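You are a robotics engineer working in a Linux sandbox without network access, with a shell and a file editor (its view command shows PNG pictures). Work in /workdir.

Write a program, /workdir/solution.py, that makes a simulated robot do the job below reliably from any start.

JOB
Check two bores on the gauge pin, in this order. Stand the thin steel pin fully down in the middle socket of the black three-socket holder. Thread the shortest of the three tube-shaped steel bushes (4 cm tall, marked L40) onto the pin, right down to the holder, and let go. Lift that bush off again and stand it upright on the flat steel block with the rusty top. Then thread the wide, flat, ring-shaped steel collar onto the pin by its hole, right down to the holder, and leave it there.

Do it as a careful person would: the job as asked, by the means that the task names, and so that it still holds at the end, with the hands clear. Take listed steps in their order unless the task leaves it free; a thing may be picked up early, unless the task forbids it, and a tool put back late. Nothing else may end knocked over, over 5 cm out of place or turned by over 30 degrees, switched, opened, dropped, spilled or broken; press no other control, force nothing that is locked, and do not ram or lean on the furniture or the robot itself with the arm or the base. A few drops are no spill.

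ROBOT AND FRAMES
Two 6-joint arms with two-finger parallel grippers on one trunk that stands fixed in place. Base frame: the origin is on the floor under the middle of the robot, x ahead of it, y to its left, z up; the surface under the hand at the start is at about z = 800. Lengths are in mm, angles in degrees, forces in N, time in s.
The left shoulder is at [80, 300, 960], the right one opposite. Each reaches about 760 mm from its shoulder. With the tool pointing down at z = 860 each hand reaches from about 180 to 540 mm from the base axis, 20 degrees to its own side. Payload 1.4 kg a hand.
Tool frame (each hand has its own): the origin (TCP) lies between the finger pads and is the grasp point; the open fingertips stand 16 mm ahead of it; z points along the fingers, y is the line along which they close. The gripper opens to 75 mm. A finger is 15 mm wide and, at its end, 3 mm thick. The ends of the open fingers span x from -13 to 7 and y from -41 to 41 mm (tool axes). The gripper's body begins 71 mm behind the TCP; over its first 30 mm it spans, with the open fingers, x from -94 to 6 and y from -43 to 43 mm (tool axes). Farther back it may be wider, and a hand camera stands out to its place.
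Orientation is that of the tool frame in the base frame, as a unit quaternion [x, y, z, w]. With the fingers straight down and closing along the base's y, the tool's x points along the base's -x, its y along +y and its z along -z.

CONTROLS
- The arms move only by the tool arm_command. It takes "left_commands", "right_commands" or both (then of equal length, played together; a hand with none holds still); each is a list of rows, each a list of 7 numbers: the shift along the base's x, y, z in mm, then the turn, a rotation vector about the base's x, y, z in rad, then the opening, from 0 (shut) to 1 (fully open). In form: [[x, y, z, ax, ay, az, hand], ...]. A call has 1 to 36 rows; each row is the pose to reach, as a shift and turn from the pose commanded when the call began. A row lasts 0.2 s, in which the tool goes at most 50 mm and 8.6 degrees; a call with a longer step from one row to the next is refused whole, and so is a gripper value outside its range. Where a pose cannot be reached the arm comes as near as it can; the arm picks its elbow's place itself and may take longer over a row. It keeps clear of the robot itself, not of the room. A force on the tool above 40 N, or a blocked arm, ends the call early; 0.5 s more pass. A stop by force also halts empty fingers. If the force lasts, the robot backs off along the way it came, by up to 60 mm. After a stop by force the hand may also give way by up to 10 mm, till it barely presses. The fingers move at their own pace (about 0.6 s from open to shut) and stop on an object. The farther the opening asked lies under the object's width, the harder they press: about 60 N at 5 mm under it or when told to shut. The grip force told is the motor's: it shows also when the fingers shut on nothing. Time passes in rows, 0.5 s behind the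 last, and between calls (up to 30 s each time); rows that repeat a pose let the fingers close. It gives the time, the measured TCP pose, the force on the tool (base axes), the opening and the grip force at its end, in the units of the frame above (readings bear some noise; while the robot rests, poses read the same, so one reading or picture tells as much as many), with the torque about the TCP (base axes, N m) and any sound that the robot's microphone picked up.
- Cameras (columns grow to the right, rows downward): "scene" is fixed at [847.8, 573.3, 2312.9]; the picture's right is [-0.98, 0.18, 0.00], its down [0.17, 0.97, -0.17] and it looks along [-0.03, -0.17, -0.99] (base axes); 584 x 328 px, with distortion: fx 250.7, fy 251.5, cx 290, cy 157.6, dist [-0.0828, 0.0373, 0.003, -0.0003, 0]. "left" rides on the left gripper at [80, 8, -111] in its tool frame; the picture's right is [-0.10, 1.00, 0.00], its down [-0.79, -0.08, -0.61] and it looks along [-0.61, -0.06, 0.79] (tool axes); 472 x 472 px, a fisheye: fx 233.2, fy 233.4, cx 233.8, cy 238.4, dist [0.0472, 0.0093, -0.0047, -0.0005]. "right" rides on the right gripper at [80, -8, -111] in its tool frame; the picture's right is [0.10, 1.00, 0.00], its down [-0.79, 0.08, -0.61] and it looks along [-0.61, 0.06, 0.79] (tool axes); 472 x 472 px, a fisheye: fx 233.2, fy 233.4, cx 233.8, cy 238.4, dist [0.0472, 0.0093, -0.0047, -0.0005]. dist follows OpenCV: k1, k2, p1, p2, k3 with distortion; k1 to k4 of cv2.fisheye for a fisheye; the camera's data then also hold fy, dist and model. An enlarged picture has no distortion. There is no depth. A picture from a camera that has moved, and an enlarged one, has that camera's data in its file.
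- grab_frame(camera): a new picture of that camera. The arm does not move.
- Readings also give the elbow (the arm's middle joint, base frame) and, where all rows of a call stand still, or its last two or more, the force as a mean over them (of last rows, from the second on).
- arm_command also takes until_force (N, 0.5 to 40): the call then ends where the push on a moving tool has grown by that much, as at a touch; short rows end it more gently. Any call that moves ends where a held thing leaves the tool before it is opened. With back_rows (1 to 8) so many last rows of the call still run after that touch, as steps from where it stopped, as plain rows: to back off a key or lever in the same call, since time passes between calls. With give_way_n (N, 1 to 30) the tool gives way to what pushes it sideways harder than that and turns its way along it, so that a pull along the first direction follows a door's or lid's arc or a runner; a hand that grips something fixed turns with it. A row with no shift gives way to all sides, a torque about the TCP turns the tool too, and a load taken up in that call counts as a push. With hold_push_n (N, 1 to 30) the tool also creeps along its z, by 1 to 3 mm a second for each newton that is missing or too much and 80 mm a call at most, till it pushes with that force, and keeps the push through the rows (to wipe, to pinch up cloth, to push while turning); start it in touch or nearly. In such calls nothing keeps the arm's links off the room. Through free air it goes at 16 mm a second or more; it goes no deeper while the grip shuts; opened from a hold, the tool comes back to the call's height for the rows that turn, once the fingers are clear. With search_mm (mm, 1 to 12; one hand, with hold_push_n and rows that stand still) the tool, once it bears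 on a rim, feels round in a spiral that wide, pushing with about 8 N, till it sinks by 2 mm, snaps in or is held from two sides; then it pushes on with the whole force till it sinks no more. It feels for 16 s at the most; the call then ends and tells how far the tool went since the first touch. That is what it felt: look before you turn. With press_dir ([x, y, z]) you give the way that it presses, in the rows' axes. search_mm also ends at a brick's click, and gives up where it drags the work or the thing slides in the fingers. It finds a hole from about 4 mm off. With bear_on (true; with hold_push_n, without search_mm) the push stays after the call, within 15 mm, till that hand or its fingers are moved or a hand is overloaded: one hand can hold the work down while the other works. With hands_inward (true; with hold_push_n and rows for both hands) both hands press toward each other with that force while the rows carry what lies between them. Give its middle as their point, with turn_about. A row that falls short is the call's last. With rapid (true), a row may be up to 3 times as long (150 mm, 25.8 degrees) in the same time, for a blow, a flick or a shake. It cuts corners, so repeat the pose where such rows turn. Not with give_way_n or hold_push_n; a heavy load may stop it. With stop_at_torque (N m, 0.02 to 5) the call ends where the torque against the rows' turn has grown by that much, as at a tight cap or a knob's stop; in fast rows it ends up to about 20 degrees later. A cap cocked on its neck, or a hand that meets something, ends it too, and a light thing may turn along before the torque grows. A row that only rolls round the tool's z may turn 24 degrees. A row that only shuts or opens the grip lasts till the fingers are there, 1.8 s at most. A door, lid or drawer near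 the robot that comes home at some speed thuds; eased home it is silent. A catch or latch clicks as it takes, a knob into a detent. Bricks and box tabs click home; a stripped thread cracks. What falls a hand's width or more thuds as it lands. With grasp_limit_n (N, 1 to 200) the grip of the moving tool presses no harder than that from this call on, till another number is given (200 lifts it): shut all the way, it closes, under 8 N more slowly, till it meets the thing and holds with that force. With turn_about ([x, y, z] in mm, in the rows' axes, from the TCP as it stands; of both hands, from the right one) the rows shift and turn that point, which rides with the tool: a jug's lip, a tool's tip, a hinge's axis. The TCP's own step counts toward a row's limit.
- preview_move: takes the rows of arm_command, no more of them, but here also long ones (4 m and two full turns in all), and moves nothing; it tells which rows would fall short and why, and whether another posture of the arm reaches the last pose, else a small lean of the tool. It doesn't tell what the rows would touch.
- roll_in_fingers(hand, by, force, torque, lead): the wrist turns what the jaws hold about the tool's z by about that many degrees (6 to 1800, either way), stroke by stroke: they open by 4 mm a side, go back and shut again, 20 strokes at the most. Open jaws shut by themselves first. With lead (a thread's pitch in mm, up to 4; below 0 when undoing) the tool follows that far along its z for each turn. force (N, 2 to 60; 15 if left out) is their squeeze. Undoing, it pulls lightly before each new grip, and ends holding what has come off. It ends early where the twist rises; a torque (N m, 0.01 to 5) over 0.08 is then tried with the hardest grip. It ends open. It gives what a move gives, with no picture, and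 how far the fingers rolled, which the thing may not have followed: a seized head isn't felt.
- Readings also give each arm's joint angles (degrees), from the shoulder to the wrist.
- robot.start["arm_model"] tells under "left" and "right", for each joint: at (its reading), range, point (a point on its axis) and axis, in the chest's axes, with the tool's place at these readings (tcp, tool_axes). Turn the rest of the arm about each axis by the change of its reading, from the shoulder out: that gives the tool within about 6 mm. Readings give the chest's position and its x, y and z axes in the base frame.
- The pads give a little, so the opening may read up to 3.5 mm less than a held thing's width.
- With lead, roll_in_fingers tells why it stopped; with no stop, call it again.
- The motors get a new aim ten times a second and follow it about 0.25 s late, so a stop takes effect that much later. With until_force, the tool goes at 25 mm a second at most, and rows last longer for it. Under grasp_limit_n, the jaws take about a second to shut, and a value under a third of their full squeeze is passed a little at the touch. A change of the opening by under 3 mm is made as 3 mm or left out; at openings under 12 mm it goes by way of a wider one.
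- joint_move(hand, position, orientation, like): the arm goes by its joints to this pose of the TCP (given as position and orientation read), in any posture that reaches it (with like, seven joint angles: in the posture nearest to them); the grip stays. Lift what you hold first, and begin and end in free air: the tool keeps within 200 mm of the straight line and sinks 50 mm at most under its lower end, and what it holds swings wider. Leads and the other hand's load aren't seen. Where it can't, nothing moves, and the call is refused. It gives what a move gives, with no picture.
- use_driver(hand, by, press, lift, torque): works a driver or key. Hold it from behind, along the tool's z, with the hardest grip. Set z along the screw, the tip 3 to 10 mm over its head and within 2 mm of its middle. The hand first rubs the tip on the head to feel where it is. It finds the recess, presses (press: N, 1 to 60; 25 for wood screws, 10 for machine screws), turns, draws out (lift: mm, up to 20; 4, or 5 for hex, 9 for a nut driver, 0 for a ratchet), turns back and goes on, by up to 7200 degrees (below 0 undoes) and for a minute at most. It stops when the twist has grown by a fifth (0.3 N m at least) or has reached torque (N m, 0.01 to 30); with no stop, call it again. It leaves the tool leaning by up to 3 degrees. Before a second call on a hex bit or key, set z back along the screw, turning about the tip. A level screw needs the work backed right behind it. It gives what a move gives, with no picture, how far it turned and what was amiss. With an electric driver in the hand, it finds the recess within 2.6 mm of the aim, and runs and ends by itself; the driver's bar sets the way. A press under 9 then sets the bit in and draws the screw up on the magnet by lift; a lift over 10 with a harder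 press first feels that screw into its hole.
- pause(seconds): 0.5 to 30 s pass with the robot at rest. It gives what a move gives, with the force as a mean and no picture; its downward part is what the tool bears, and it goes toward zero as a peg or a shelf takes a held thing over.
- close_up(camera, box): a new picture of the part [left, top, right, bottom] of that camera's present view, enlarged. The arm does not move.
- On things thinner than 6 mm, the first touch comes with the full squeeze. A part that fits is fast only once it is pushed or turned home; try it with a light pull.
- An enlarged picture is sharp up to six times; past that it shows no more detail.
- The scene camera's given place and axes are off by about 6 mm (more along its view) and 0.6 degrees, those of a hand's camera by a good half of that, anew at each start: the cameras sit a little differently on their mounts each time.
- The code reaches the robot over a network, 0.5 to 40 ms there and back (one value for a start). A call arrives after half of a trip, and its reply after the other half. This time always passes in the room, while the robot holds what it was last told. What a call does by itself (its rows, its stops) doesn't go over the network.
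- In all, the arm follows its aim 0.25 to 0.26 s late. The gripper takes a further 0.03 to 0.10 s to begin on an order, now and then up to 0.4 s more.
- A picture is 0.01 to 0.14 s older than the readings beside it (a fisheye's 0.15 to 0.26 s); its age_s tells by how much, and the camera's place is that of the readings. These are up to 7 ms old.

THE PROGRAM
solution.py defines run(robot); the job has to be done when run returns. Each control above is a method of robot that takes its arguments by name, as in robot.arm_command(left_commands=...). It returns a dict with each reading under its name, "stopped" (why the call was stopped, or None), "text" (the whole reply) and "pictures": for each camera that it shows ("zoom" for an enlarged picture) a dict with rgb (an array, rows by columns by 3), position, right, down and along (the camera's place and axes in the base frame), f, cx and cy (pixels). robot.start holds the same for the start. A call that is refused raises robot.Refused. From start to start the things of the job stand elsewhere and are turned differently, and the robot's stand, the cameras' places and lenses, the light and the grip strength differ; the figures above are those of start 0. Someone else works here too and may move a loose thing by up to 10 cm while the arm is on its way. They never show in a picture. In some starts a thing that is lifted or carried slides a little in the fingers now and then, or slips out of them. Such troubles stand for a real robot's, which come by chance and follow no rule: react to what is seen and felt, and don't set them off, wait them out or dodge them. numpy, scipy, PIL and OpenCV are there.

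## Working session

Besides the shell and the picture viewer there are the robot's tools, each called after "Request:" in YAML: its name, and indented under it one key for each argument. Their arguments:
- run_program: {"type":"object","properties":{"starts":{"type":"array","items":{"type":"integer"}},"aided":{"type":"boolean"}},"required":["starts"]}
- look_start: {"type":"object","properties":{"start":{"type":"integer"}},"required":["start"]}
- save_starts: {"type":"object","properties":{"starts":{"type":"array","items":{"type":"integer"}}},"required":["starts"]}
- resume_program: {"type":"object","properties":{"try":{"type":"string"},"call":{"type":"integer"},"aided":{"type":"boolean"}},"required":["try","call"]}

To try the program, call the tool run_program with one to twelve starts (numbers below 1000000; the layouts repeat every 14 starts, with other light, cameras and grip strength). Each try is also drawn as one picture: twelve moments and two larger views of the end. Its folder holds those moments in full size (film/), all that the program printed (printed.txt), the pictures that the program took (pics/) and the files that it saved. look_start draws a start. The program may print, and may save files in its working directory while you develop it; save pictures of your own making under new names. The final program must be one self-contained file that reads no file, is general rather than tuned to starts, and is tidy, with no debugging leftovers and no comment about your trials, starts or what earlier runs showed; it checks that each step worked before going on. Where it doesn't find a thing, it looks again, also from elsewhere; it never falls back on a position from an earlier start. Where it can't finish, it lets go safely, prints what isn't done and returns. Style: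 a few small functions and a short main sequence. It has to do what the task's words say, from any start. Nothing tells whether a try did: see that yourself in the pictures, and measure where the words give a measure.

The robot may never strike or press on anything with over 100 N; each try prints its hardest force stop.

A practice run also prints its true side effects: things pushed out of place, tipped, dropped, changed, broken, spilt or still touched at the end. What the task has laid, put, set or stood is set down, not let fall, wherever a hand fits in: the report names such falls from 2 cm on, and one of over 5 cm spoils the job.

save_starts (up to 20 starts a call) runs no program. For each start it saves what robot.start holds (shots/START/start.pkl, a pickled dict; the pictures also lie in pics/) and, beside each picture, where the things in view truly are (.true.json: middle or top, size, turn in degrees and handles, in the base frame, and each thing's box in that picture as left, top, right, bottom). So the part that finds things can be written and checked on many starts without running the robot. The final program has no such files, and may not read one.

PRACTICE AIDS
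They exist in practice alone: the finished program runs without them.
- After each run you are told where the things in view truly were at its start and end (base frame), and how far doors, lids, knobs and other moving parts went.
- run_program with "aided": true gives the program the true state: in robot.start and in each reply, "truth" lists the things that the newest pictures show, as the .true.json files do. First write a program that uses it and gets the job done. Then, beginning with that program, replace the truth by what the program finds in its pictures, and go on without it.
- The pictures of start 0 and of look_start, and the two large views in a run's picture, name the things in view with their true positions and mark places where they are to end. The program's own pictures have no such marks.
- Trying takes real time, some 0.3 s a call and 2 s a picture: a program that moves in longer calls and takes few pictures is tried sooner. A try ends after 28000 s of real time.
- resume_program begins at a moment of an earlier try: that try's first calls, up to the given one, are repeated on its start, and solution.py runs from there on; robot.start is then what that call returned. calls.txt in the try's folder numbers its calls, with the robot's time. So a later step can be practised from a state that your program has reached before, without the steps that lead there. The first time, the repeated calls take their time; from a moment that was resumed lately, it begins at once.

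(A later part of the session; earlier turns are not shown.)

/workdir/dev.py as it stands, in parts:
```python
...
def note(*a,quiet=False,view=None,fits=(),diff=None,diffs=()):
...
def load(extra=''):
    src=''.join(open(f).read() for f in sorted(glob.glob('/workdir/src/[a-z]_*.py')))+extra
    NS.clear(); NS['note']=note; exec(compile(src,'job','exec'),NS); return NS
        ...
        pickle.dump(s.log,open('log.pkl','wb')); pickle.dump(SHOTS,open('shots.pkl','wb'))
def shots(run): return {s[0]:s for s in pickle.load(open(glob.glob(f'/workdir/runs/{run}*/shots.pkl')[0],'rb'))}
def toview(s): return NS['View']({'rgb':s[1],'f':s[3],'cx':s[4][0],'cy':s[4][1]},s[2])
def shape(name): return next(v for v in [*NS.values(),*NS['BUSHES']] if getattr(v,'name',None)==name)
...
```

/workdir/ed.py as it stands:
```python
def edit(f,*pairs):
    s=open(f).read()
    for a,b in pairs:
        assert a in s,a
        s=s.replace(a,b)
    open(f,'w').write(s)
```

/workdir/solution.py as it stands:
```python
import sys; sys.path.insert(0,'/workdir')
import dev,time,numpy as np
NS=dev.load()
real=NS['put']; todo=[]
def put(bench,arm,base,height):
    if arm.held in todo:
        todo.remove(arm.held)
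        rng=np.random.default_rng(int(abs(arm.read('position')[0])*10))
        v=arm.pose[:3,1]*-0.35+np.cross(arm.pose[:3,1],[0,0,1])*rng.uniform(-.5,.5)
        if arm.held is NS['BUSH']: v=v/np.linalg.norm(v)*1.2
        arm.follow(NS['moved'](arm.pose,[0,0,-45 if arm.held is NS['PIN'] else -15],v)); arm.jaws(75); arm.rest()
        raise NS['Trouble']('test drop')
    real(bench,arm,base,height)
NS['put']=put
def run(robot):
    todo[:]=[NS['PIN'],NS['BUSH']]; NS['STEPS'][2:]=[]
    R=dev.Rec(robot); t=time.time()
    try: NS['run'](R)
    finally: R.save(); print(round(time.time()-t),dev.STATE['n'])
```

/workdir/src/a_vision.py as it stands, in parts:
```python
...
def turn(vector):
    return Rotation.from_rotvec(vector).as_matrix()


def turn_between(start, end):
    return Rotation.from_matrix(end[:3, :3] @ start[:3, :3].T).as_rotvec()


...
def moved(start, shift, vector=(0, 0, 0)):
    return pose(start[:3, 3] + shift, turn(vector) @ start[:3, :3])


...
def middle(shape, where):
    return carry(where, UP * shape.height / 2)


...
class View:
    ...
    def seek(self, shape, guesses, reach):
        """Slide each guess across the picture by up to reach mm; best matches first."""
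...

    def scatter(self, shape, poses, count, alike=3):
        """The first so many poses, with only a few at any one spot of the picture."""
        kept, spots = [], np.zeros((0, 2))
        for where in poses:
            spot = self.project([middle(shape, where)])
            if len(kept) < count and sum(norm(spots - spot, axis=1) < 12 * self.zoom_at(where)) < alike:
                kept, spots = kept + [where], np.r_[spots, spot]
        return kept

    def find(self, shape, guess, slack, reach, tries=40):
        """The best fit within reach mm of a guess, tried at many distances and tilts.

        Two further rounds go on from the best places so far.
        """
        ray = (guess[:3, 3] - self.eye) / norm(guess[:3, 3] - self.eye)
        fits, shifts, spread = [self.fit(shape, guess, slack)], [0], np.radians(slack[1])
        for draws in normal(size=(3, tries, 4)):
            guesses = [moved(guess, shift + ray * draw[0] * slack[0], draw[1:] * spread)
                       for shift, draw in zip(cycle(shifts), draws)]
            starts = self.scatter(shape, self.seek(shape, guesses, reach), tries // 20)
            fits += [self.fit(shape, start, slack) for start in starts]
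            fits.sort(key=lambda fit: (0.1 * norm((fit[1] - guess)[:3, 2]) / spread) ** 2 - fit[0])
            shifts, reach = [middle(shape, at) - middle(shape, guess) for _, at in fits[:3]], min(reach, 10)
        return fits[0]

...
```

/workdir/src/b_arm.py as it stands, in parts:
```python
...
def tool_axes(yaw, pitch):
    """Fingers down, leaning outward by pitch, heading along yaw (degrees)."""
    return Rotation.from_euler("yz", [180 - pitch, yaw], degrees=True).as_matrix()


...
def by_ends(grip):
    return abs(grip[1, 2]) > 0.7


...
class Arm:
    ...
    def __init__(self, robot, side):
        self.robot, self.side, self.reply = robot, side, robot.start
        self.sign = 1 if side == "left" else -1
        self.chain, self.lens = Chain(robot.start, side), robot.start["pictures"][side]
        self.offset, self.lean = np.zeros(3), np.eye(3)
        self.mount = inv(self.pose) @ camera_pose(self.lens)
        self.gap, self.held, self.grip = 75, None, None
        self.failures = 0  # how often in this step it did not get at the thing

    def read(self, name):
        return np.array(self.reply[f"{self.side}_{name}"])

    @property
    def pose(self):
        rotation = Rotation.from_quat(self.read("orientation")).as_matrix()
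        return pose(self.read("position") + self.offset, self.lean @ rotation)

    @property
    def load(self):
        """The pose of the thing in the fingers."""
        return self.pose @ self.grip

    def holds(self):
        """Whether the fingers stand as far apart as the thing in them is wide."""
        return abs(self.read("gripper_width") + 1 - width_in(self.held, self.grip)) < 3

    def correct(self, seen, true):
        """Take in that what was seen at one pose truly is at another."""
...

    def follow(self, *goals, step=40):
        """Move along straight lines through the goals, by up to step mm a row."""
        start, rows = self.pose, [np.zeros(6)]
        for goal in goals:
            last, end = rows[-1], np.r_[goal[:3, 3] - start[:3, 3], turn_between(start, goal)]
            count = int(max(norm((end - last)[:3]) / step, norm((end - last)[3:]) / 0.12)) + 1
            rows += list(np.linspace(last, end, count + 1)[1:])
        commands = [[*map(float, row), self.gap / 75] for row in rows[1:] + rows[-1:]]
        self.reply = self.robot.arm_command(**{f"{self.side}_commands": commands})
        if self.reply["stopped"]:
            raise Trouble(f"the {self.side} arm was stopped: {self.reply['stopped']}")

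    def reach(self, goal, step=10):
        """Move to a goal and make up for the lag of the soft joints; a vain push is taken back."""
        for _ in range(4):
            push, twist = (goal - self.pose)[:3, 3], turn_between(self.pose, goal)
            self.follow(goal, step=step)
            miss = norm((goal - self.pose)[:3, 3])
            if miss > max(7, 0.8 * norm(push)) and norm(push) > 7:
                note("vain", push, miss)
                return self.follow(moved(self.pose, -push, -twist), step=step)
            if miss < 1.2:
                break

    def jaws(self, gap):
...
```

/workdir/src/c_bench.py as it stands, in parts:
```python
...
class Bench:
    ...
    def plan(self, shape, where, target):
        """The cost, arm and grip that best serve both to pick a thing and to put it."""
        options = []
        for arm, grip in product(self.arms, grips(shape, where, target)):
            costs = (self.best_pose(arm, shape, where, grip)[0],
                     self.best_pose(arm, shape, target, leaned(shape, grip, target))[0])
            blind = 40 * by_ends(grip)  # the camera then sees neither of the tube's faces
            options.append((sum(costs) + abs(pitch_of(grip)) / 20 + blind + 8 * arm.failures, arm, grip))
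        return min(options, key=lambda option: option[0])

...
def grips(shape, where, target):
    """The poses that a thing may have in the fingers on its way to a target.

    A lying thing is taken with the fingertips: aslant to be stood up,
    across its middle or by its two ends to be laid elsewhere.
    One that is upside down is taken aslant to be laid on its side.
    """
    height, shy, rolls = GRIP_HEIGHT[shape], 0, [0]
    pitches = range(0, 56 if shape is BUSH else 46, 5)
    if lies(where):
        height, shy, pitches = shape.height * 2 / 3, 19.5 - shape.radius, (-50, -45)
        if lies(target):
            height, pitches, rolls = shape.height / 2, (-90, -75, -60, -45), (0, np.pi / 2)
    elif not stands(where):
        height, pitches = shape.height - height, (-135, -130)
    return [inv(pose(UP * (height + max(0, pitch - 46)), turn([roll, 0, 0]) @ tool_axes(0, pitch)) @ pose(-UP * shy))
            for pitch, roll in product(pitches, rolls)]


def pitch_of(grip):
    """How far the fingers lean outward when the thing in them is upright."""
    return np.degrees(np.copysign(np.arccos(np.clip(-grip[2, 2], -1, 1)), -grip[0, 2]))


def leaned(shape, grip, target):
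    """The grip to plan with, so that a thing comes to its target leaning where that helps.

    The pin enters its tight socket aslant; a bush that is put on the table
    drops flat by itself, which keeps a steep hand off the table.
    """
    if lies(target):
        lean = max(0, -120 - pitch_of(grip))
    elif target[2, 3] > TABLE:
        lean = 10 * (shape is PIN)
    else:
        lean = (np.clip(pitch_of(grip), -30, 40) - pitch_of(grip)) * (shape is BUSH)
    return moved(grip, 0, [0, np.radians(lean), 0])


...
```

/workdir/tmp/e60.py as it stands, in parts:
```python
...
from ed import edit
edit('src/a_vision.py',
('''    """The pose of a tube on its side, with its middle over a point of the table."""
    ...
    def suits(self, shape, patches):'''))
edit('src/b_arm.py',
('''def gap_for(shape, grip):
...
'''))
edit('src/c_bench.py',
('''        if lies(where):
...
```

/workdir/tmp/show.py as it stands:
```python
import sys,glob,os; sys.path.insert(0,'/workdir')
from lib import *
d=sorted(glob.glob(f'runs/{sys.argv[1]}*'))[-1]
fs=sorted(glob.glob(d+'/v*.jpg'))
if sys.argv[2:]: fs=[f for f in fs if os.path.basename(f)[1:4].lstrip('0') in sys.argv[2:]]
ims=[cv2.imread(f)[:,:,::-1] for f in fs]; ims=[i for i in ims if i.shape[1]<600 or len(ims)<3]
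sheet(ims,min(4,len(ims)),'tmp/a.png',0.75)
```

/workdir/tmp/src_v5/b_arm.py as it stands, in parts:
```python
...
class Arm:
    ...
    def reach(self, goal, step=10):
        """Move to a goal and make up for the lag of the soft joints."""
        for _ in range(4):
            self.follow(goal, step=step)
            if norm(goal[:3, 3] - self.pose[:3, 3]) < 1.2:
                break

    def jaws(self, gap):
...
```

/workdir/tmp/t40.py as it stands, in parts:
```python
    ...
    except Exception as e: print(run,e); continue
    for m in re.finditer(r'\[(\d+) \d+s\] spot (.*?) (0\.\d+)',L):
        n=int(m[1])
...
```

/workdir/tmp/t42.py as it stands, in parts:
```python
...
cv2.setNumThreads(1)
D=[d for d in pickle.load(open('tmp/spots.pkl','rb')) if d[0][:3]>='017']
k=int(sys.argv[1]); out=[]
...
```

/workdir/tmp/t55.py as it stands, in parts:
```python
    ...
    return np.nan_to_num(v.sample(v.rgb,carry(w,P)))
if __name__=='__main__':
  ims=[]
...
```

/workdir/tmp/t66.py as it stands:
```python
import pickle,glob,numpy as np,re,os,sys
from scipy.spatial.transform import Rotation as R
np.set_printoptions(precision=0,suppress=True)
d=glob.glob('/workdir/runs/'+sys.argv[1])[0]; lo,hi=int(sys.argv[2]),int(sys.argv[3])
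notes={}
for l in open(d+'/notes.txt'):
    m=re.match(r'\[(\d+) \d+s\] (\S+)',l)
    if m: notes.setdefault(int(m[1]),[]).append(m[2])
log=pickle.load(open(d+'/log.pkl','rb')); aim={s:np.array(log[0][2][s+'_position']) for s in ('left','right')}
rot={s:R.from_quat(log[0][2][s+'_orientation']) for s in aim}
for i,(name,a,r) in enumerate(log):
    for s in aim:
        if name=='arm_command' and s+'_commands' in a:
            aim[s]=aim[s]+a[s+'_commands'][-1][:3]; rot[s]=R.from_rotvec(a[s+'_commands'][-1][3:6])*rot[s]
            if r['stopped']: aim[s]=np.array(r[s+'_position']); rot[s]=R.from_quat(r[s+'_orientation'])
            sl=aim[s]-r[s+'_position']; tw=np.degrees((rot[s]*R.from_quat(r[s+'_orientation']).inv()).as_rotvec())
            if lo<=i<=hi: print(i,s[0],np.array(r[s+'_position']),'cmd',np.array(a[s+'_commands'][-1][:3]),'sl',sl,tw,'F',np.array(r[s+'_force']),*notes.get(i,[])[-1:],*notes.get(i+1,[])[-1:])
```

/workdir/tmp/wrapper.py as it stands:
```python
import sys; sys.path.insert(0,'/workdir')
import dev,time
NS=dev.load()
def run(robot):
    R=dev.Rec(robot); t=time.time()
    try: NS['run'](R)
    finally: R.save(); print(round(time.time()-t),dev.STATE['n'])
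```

```bash
cd /workdir && python tmp/t66.py 030_start66 150 192 | sed -E 's/\. / /g; s/\.\]/]/g; s/ +/ /g'; awk '{n=substr($1,2)+0; if(n>=150&&n<=192) print}' runs/030_start66/notes.txt | sed -E 's/ +/ /g' | cut -c1-130
```

```text
150 r [370 33 866] cmd [ 3 3 12] sl [ 5 8 19] [ 2 -2 -0] F [ 1 1 -5] rise rise
151 r [372 36 883] cmd [ 2 3 17] sl [ 5 8 19] [ 3 -2 0] F [ 1 1 -5] rise rise
152 r [371 37 890] cmd [-0 0 8] sl [ 6 8 20] [ 2 -2 0] F [ 1 1 -4] rise rise
153 r [371 37 898] cmd [ 1 -0 9] sl [ 6 8 21] [ 2 -2 0] F [-0 0 -5] rise
154 r [372 37 927] cmd [ 0 0 28] sl [ 6 7 19] [ 2 -2 0] F [ 0 1 -5] grip
156 r [541 -69 937] cmd [ 171 -111 -1] sl [8 3 9] [ 1 -2 -0] F [-7 -3 -4]
161 r [556 -57 926] cmd [ 15 14 -10] sl [8 4 9] [ 1 -2 0] F [-6 -4 -5] lower
163 r [556 -53 919] cmd [ -1 4 -10] sl [6 4 6] [ 1 -2 0] F [ 1 -0 -2] lower
165 r [548 -57 896] cmd [ -8 -4 -10] sl [ 7 5 20] [ 1 -3 0] F [-2 -2 -3] lower
167 r [552 -51 895] cmd [ 5 6 -10] sl [ 7 4 11] [ 1 -3 0] F [ 1 0 -1] lower
169 r [553 -48 890] cmd [ -1 2 -10] sl [6 3 6] [ 0 -2 0] F [5 4 0] lower
171 r [550 -50 879] cmd [ -3 -1 -10] sl [6 4 7] [ 0 -2 0] F [ 6 4 -2] lower
173 r [560 -42 874] cmd [ 8 6 -10] sl [4 2 2] [-0 -2 0] F [-1 -1 2] lower
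175 r [563 -40 875] cmd [ -4 -3 -10] sl [-3 -3 -9] [-1 1 0] F [3 2 3] lower
177 r [563 -41 874] cmd [ -6 -7 -10] sl [ -9 -8 -18] [-2 3 0] F [-0 -0 3] lower
179 r [561 -40 874] cmd [ -7 -3 -10] sl [-14 -12 -28] [-4 4 0] F [-3 -3 4] lower
181 r [560 -39 874] cmd [ -7 -3 -10] sl [-20 -16 -38] [-5 6 0] F [1 2 6] lower
183 r [560 -40 873] cmd [ -2 -5 -10] sl [-23 -20 -47] [-5 8 0] F [-4 -1 8] lower
185 r [559 -39 873] cmd [ -6 -2 -10] sl [-27 -23 -57] [-6 9 0] F [-0 1 11] lower
187 r [561 -39 872] cmd [ 2 -2 -10] sl [-27 -25 -66] [-6 11 0] F [-6 1 12] TROUBLE
190 l [214 417 961] cmd [0 0 0] sl [ 1 -0 -1] [-0 0 -0] F [ 0 -1 -0]
192 r [544 -57 875] cmd [ 0 0 59] sl [-10 -7 -10] [-1 4 0] F [ 1 2 -1] grip
[150 173s] rise [-2.3 -3.2 5.3]
[151 174s] rise [ 0.5 -0.3 21.8]
[152 175s] rise [-0.8 0.3 29.4]
[153 176s] rise [-0.6 0.4 37.2]
[155 178s] grip 0.80 d[-0.6 -0.6 -0.1] r[0. 0. 6.2]
[158 181s] spot block 0.62 d[ 21.1 7.9 -13.3] r[-3.8 -3.6 -0.5]
[158 181s] total [ -6.81 -31.86 11.38] [ 4.55 5.91 -3.46]
[159 181s] grip 0.80 d[-0.2 -0.1 0.1] r[ 0.3 -0.3 5.9]
[160 181s] wider block 0.59 0.60 d[ 1.7 1.7 -7. ] r[-0.7 0.8 0. ]
[160 181s] look [0.59 0.69] d[-0.5 -0.5 0.2] r[-0.4 0.4 -0. ] d[ 0. -0. -0.1] r[ 0.1 -0.1 3.3]
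[160 181s] total [ -7.33 -32.47 11. ] [ 5. 5.52 -3.4 ]
[160 181s] lower [-15.93 -12.17 84.31] [ 2.69 -3.93] [-6.7 -3. -2.9]
[162 186s] wider block 0.51 0.59 d[-1. -1.1 -5.2] r[ 0.3 -0.4 0. ]
[162 186s] look [0.51 0.67] d[-1.3 -0.9 1.3] r[-1.2 0.1 0.1] d[-0.1 -0.1 -0. ] r[-0. 0.1 -2.7]
[162 186s] total [ -6.18 -34.42 9.71] [ 6.18 5.5 -3.48]
[162 186s] lower [ 0.83 -2.87 72.52] [ 0.75 -1.31] [-6. -3.6 -5.1]
[164 189s] wider block 0.60 0.60 d[0. 0. 0.2] r[ 0.1 -0.2 0. ]
[164 189s] look [0.6 0.61] d[-0.5 -3.5 -1.1] r[-0. -2.4 -0.1] d[-0. 0. 0.] r[-0. -0. -0.]
[164 189s] total [ -0.26 -30.9 10.52] [ 6.11 7.89 -3.52]
[164 189s] lower [ 6.41 3.63 66.42] [2.19 0.01] [ 1.4 -0.3 -1.7]
[166 191s] wider block 0.47 0.61 d[ 8.9 8.6 -3.4] r[-3.7 3.6 -0.3]
[166 191s] look [0.61 0.67] d[ 8.2 -0.7 6.3] r[-3.4 -1.9 0.1] d[ 0.2 0.1 -0. ] r[-0. -0.1 0. ]
[166 191s] total [ -5.2 -36.16 4.31] [ 9.45 9.85 -3.48]
[166 191s] lower [-6.93 -4.16 36.51] [ 3.12 -2.8 ] [-1.6 -2. -3.3]
[168 194s] look [0.61 0.66] d[ 1.3 -2.2 -2.5] r[-2.4 -1.7 -0.2] d[-0.2 -0.1 0.1] r[ 0. 0. -1.]
[168 194s] total [ -3.55 -38.17 6.89] [11.78 11.6 -3.27]
[168 194s] lower [ 0.12 -0.38 38.08] [ 1.26 -2.76] [ 1.3 0.2 -1.4]
[170 195s] wider block 0.57 0.60 d[ 1.7 1.6 -0.1] r[-0.2 0.2 -0. ]
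[170 195s] look [0.57 0.69] d[ 1.3 -3.4 -3.7] r[-2. -1.9 0.2] d[ 0.1 0. -0. ] r[-0. -0.1 2.6]
[170 195s] total [ -1.54 -38.19 10.59] [13.71 13.49 -3.46]
[170 195s] lower [ 2.38 2.21 37.04] [ 1.3 -2.3] [5. 3.6 0. ]
[172 198s] wider block 0.56 0.56 d[-0.3 -0.4 -0.7] r[-0.9 1. -0.1]
[172 198s] look [0.56 0.69] d[13.1 2.7 -3.3] r[-1.9 -3.1 0. ] d[-0.1 -0. 0.1] r[ 0.1 -0.1 -1.9]
[172 198s] total [ -9.66 -43.98 14.25] [15.5 16.63 -3.61]
[172 198s] lower [-9.39 -5.48 29.83] [ 3.33 -2.03] [ 6.3 4.1 -1.9]
[174 200s] wider block 0.55 0.56 d[-1.3 -1.3 -0.4] r[-0.7 0.7 -0.1]
[174 200s] look [0.56 0.68] d[ 2.4 -5.2 -3.1] r[-2.6 -2.5 -0. ] d[ 0. 0. -0.1] r[-0. 0.1 -0.3]
[174 200s] total [ -8.02 -42.87 17.46] [18. 19.25 -3.57]
[174 200s] lower [ 2.44 3.99 27.73] [ 2.2 -2.88] [-1.4 -1. 1.7]
[176 203s] wider block 0.53 0.55 d[ 1.1 1.1 -0.3] r[-0.3 0.3 -0.1]
[176 203s] look [0.53 0.68] d[ 2.3 -5.4 -5.6] r[-2.1 -0.6 -0.3] d[ 0. -0. -0.] r[-0. 0. -0.3]
[176 203s] total [ -9.33 -41.11 23.34] [20.05 19.98 -2.98]
[176 203s] lower [ 6.74 7.63 34.46] [-1.59 -1.83] [3.3 2.3 2.7]
[178 206s] wider block 0.57 0.58 d[ 1.6 1.5 -0.2] r[-0.3 0.3 -0. ]
[178 206s] look [0.57 0.65] d[ 0.9 -1.2 0.3] r[-1.8 -1.4 -0.1] d[-0.1 -0. -0. ] r[-0.1 0.1 0.2]
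[178 206s] total [ -7.8 -43.03 22.99] [21.81 21.48 -2.82]
[178 206s] lower [ 7.8 5.08 33.63] [-0.71 -3.56] [-0.3 -0.5 3. ]
[180 208s] wider block 0.55 0.57 d[ 3. 3. -0.4] r[-0.5 0.5 -0.1]
[180 208s] look [0.55 0.65] d[ 0.6 0.2 -3.3] r[-0.9 -1.3 0.2] d[-0.1 -0.1 0.1] r[ 0. -0. -0.]
[180 208s] total [ -6.07 -44.76 26.2 ] [22.71 22.8 -3.14]
[180 208s] lower [ 6.79 3.97 36.62] [-0.02 -2.76] [-2.9 -2.8 3.9]
[182 211s] wider block 0.52 0.56 d[3.9 4. 1.5] r[-1.4 -1.9 0.2]
[182 211s] look [0.52 0.63] d[ 3.1 -4.7 -9.9] r[-1.9 0.2 -0.2] d[ 0. 0. -0.1] r[-0. 0. -0.]
[182 211s] total [ -9.55 -43.78 36.34] [24.58 22.74 -2.53]
[182 211s] lower [ 3.08 5.61 46.34] [-1.46 -2.18] [1.2 1.7 6.1]
[184 214s] wider block 0.56 0.58 d[3.6 3.6 0.1] r[ 0.1 -0.1 0. ]
[184 214s] look [0.56 0.62] d[ 0.4 -0.9 0.3] r[-1.4 -1.9 0.1] d[-0. -0.1 0. ] r[-0.2 -0. 3.9]
[184 214s] total [ -6.35 -45.61 36.02] [26.01 24.63 -2.73]
[184 214s] lower [ 5.73 3.5 45.67] [ 0.27 -2.11] [-3.7 -1.4 7.9]
[186 216s] wider block 0.56 0.58 d[ 2.6 -0.1 -1.7] r[-2.3 -1.6 -0.2]
[186 216s] look [0.56 0.6 ] d[ 6.4 -0.4 -9.8] r[-0.9 -0.1 -0.1] d[-0. 0. -0.] r[ 0.1 0. -0.3]
[186 216s] total [-12.52 -47.01 45.88] [26.82 24.82 -2.44]
[186 216s] lower [-1.36 2.53 55.06] [-1.16 -1.16] [-0.4 1.1 10.8]
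[188 219s] wider block 0.58 0.58 d[ 4.7 2.2 -3.4] r[-0.7 0.3 -0.4]
[188 219s] look [0.49 0.6 ] d[-5.5 -3.6 4. ] r[-0.7 -1.6 0.2] d[0.1 0. 0. ] r[-0. -0.1 -2.6]
[188 219s] total [ -3.84 -44.87 41.68] [27.54 26.38 -2.82]
[188 219s] lower [ 8.79 4.06 50.21] [ 0.27 -0.44] [-5.6 0.6 12.5]
[188 219s] TROUBLE the bush L40 doesn't go down on the block
```

```bash
cd /workdir && python tmp/show.py 030_start66 158 160 162 164 166 168 170 174
```

```text
(no output)
```

View /workdir/tmp/a.png

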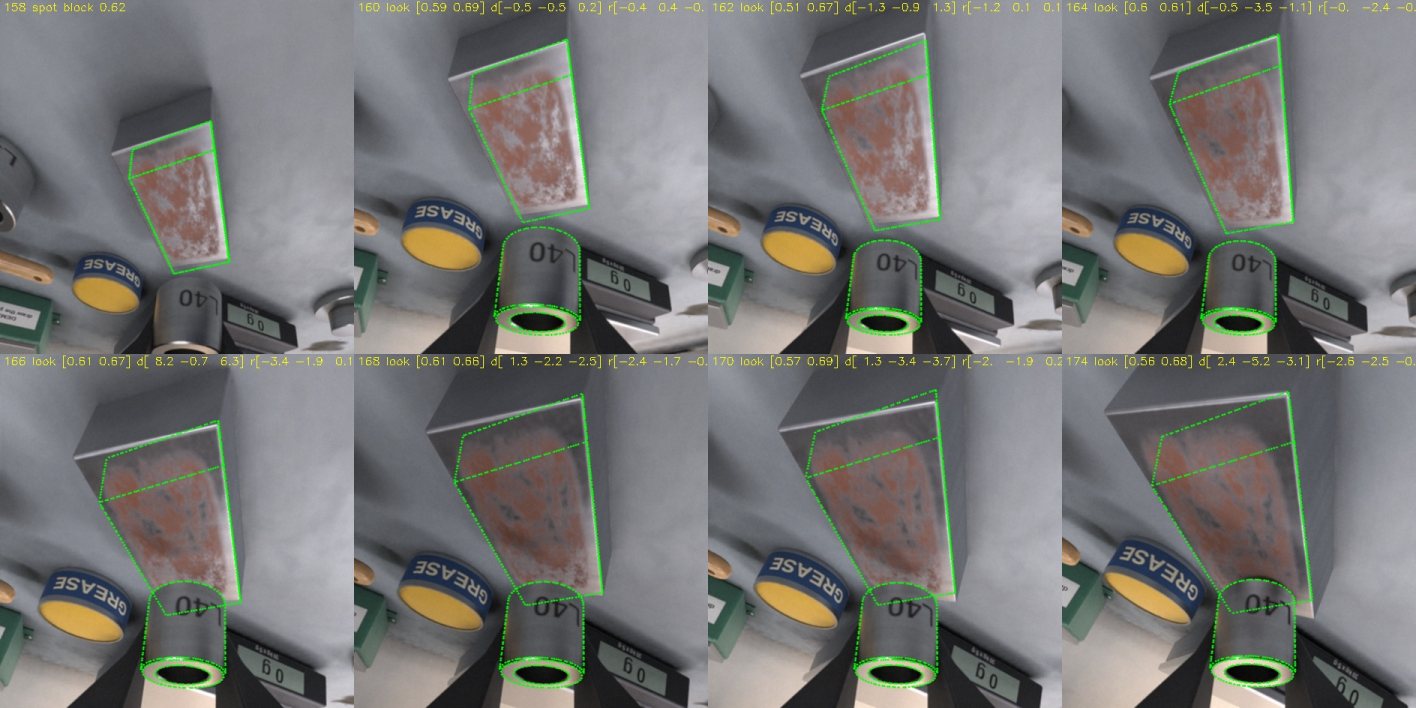

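```bash
cd /workdir && cat > tmp/t68.py <<'E'
import sys; sys.path.insert(0,'/workdir')
import dev,numpy as np,time
globals().update(dev.load())
S=dev.shots('030_start66'); s=S[158]; v=dev.toview(s); g=s[6][0]
for i in range(6):
    t=time.time(); q,w=v.find(BLOCK,g,(7,3),55,160); print('%.2f'%q,(w-g)[:3,3].round(1),np.degrees(turn_between(g,w)).round(1),round(time.time()-t,1))
rng=np.random.default_rng(1); res=[]
for i in range(600):
    q,w=v.fit(BLOCK,moved(g,rng.normal(size=3)*10,rng.normal(size=3)*.06),(7,3)); res.append((q,(w-g)[:3,3].round(1),np.degrees(turn_between(g,w)).round(1)))
for r in sorted(res,key=lambda r:-r[0])[:10]: print(*r)
E
python tmp/t68.py
```

```text
0.62 [ 21.1   7.9 -13.3] [-3.8 -3.6 -0.5] 2.0
0.71 [ 2.4 -3.7 -0.7] [-0.4  0.8 -0.4] 1.7
0.71 [ 2.4 -3.7 -0.7] [-0.4  0.8 -0.5] 2.1
0.71 [ 2.4 -3.7 -0.7] [-0.4  0.8 -0.4] 1.8
0.64 [ 5.7 -6.1 -5.7] [-6.  -1.3 -0.8] 1.8
0.59 [ 6.8 -4.7 -2.8] [-2.8 -4.4 -0.6] 2.0
0.7080943250670159 [ 2.4 -3.7 -0.7] [-0.4  0.8 -0.4]
0.7067128166342962 [ 2.4 -3.7 -0.7] [-0.4  0.8 -0.4]
0.6312354320962835 [ 5.8 -5.4 -1. ] [-4.2 -3.1 -0.6]
0.6202819121978411 [ 1.5 -4.5  1.4] [-1.5  1.7 -0.6]
0.6105467398354333 [16.7  5.2 -1.1] [-3.4 -4.1 -0.4]
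0.581643426252886 [ 21.7   7.6 -19.9] [-5.8 -1.4 -0.7]
0.5756554425632022 [15.4  3.8 -1.6] [-6.2 -1.1 -0.8]
0.5705343054494175 [ 10.9   3.5 -12.5] [ 4.8 -3.5 -0.1]
0.5607616947498361 [ 4.7 -6.4 -0.9] [-4.5 -2.7 -0.7]
0.55901930125364 [  8.5   0.4 -18. ] [-0.1  1.1 -0.3]
```

```bash
cd /workdir && nproc && cat > tmp/t69.py <<'E'
import sys,glob,re,os,pickle; sys.path.insert(0,'/workdir')
os.environ['OMP_NUM_THREADS']='1'; os.environ['OPENBLAS_NUM_THREADS']='1'
import dev,numpy as np,time,cv2
cv2.setNumThreads(1)
from multiprocessing import Pool
globals().update(dev.load())
def cases():
    for d in sorted(glob.glob('runs/03[034]_start*')):
        S={s[0]:s for s in pickle.load(open(d+'/shots.pkl','rb'))}
        for l in open(d+'/notes.txt'):
            m=re.match(r'\[(\d+) \d+s\] spot (.*?) (0\.\d+)',l)
            if m: yield d[5:],int(m[1]),m[2],S[int(m[1])]
def job(c):
    d,n,name,s=c; v=dev.toview(s); sh=dev.shape(name); g=s[6][0]
    r=[v.find(sh,g,(7,3),55,160) for i in range(5)]
    return d,n,name,[(q,w) for q,w in r]
if __name__=='__main__':
    C=list(cases()); print(len(C))
    with Pool(int(sys.argv[1])) as p: R=p.map(job,C,chunksize=1)
    pickle.dump((C,R),open('tmp/spots.pkl','wb'))
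    tot={}
    for d,n,name,r in R:
        sh=dev.shape(name); q,w=max(r,key=lambda x:x[0]); bad=[(a,norm(middle(sh,b)-middle(sh,w))) for a,b in r if norm(middle(sh,b)-middle(sh,w))>4]
        t=tot.setdefault(name,[0,0,[]]); t[0]+=len(bad); t[1]+=5; t[2].append(q)
        if bad: print(d,n,name,'%.2f'%q,*['%.2f/%.0f'%b for b in bad])
    for k,t in tot.items(): print(k,t[:2],np.percentile(t[2],[0,10,50,90]))
E
timeout 570 python tmp/t69.py $(nproc)
```

```text
2
168
030_start66 158 block 0.71 0.64/6
030_start68 80 bush L40 0.17 0.15/9 0.15/69 0.16/7 0.15/60
033_start75 183 bush L40 0.28 0.26/15 0.27/17 0.26/14 0.27/17
033_start75 244 bush L40 0.36 0.31/24 0.27/24 0.26/13
pin [0, 100] [0.6  0.64 0.77 0.81]
holder [0, 370] [0.65 0.71 0.81 0.89]
bush L40 [11, 160] [0.17 0.38 0.66 0.72]
block [1, 90] [0.71 0.72 0.82 0.9 ]
collar [0, 120] [0.54 0.59 0.65 0.71]
```

```bash
cd /workdir && cp -r src tmp/src_v6 && cat > tmp/t70.py <<'E'
import sys; sys.path.insert(0,'/workdir')
import dev,numpy as np,time
globals().update(dev.load())
S=dev.shots('030_start66'); s=S[158]; v=dev.toview(s); g=s[6][0]
for tries in (160,320):
    t=time.time(); print(tries,[round(float(v.find(BLOCK,g,(7,3),55,tries)[0]),2) for i in range(14)],(time.time()-t)/14)
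E
python tmp/t70.py
python - <<'E'
from ed import edit
edit('src/b_arm.py',
('''        self.offset, self.lean = np.zeros(3), np.eye(3)
        self.mount =''','''        self.offset, self.lean, self.aim = np.zeros(3), np.eye(3), self.reading
        self.mount ='''),
('''    @property
    def pose(self):
        rotation = Rotation.from_quat(self.read("orientation")).as_matrix()
        return pose(self.read("position") + self.offset, self.lean @ rotation)
''','''    @property
    def reading(self):
        return pose(self.read("position"), Rotation.from_quat(self.read("orientation")).as_matrix())

    @property
    def pose(self):
        return pose(self.reading[:3, 3] + self.offset, self.lean @ self.reading[:3, :3])
'''),
('''    def follow(self, *goals, step=40):
        """Move along straight lines through the goals, by up to step mm a row."""
        start, rows = self.pose, [np.zeros(6)]
        for goal in goals:
''','''    def overdrive(self):
        """The shift and turn by which the aim leads the arm more than sag and friction explain."""
        shift, twist = (self.aim - self.reading)[:3, 3], turn_between(self.reading, self.aim)
        usual = 48 if self.held else 22
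        share = 1 - usual / max(usual, np.hypot(norm(shift), 200 * norm(twist)))
        note("overdrive", share, shift, np.degrees(twist), quiet=share == 0)
        return share * shift, share * twist

    def follow(self, *goals, step=40):
        """Move along straight lines through the goals, by up to step mm a row."""
        start, rows = moved(self.pose, *self.overdrive()), [np.zeros(6)]
        for goal in goals:
'''),
('''        if self.reply["stopped"]:
''','''        self.aim = moved(self.aim, rows[-1][:3], rows[-1][3:])
        if self.reply["stopped"]:
            self.aim = self.reading
'''),
('''        """Move to a goal and make up for the lag of the soft joints; a vain push is taken back."""
        for _ in range(4):
            push, twist = (goal - self.pose)[:3, 3], turn_between(self.pose, goal)
            self.follow(goal, step=step)
            miss = norm((goal - self.pose)[:3, 3])
            if miss > max(7, 0.8 * norm(push)) and norm(push) > 7:
                note("vain", push, miss)
                return self.follow(moved(self.pose, -push, -twist), step=step)
            if miss < 1.2:
                break
''','''        """Move to a goal and make up for the lag of the soft joints."""
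        for _ in range(4):
            self.follow(goal, step=step)
            if norm((goal - self.pose)[:3, 3]) < 1.2:
                break
'''))
edit('src/c_bench.py',
('''            blind = 40 * by_ends(grip)  # the camera then sees neither of the tube's faces
            options.append((sum(costs) + abs(pitch_of(grip)) / 20 + blind + 8 * arm.failures, arm, grip))
''','''            options.append((sum(costs) + awkwardness(grip) + 8 * arm.failures, arm, grip))
'''),
('''    return [inv(pose(UP * (height + max(0, pitch - 46)), turn([roll, 0, 0]) @ tool_axes(0, pitch)) @ pose(-UP * shy))
            for pitch, roll in product(pitches, rolls)]
''','''    hands = [pose(UP * (height + max(0, pitch - 46)), turn([roll, 0, 0]) @ tool_axes(0, pitch))
             for pitch, roll in product(pitches, rolls)]
    return [inv(hand @ pose(-UP * shy)) for hand in hands]
'''),
('''def leaned(shape''','''def awkwardness(grip):
    """A cost for grips that give the camera a flat view of the table, or none of the tube's faces."""
    pitch = pitch_of(grip)
    return abs(pitch) / 20 + max(0, pitch - 45) + 40 * by_ends(grip)


def leaned(shape'''))
E
python tmp/t25.py
```

```text
160 [0.62, 0.71, 0.71, 0.71, 0.64, 0.59, 0.71, 0.71, 0.62, 0.71, 0.71, 0.71, 0.71, 0.64] 1.6905150072915214
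320 [0.71, 0.64, 0.71, 0.71, 0.71, 0.71, 0.64, 0.71, 0.71, 0.71, 0.71, 0.71, 0.64, 0.64] 2.9762451137815202
 0 l p15  0.4  1.3 y -11 -26 | l p30  0.1  1.2 y -35 -26 | l p30  1.2  1.2 y -26 -16 | l p30  0.1  2.6 y -58 -76 5
 1 l p20  0.2  2.3 y  -9 -28 | r p30  0.2  1.3 y  45  53 | r p45  0.9  0.8 y  53  35 | r p30  0.1  1.7 y  29  83 5
 2 l p15  0.2  1.3 y -25 -42 | r p35  0.5  1.1 y  26  44 | l p25  1.2  1.2 y -42 -33 | r p10  0.1  1.8 y   6  84 5
 3 l p30  0.0  1.3 y  -1 -22 | r p45  6.3  2.4 y  25  26 | l p30  1.3  1.1 y -12 -16 | l p35  0.2  4.3 y -37 -12 5
 4 l p 5  0.2  1.3 y -26 -43 | r p10  0.0  1.2 y  17  47 | l p35  1.4  1.1 y -43 -30 | l p20  1.1  1.6 y -63 -83 7
 5 l p10  0.0  1.3 y -10 -38 | r p20  0.3  1.2 y  25  47 | l p20  1.3  1.1 y -38 -28 | r p20  0.1  1.6 y  30  77 7
 6 l p25  0.4  1.5 y -11 -30 | r p40  1.6  1.0 y  26  46 | l p25  2.0  1.1 y  -0 -20 | r p35  0.1  1.8 y  27  76 5
 7 l p30  0.1  1.3 y -18 -35 | r p40  1.6  1.0 y  49  43 | r p40  1.0  1.0 y  43  29 | r p25  0.8  2.0 y  18  83 5
 8 l p25  0.1  1.2 y  -0 -23 | l p40  0.5  1.0 y -10 -23 | l p40  1.0  1.3 y -23 -26 | l p30  0.1  2.9 y -43 -73 6
 9 l p15  1.3  1.3 y  10 -33 | r p30  0.0  1.2 y  25  46 | l p35  1.2  1.2 y -33 -24 | r p25  0.3  2.1 y  15  76 5
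10 l p20  0.0  1.3 y -22 -41 | r p20  0.9  1.2 y   8  45 | r p30  1.2  1.1 y  45  25 | r p15  0.1  1.6 y  18  85 4
11 l p15  0.0  1.3 y -21 -42 | r p15  0.0  1.3 y  15  26 | r p35  1.2  1.1 y  26  28 | r p15  0.4  2.6 y  19  86 5
12 l p15  0.3  1.3 y -22 -32 | r p30  0.0  1.3 y  26  35 | l p25  1.2  1.2 y -32 -22 | r p25  0.4  2.9 y  23  75 5
13 l p20  0.1  1.3 y -22 -32 | r p30  0.2  1.2 y  36  45 | r p45  0.9  1.8 y  45  28 | r p30  0.1  1.9 y  18  75 5
```

```bash
cd /workdir && python - <<'E'
from ed import edit
edit('src/a_vision.py',('self.seek(shape, guesses, reach), tries // 20)','self.seek(shape, guesses, reach), tries // 20, 2 + tries // 40)'),
('def scatter(self, shape, poses, count, alike=3):','def scatter(self, shape, poses, count, alike):'))
E
python tmp/t70.py
```

```text
160 [0.71, 0.71, 0.71, 0.71, 0.71, 0.71, 0.71, 0.71, 0.71, 0.71, 0.71, 0.71, 0.71, 0.64] 1.4855123928615026
320 [0.71, 0.71, 0.71, 0.71, 0.71, 0.71, 0.71, 0.71, 0.71, 0.71, 0.71, 0.71, 0.71, 0.71] 2.817929608481271
```

```bash
cd /workdir && cp tmp/wrapper.py solution.py
```

```text
(no output)
```

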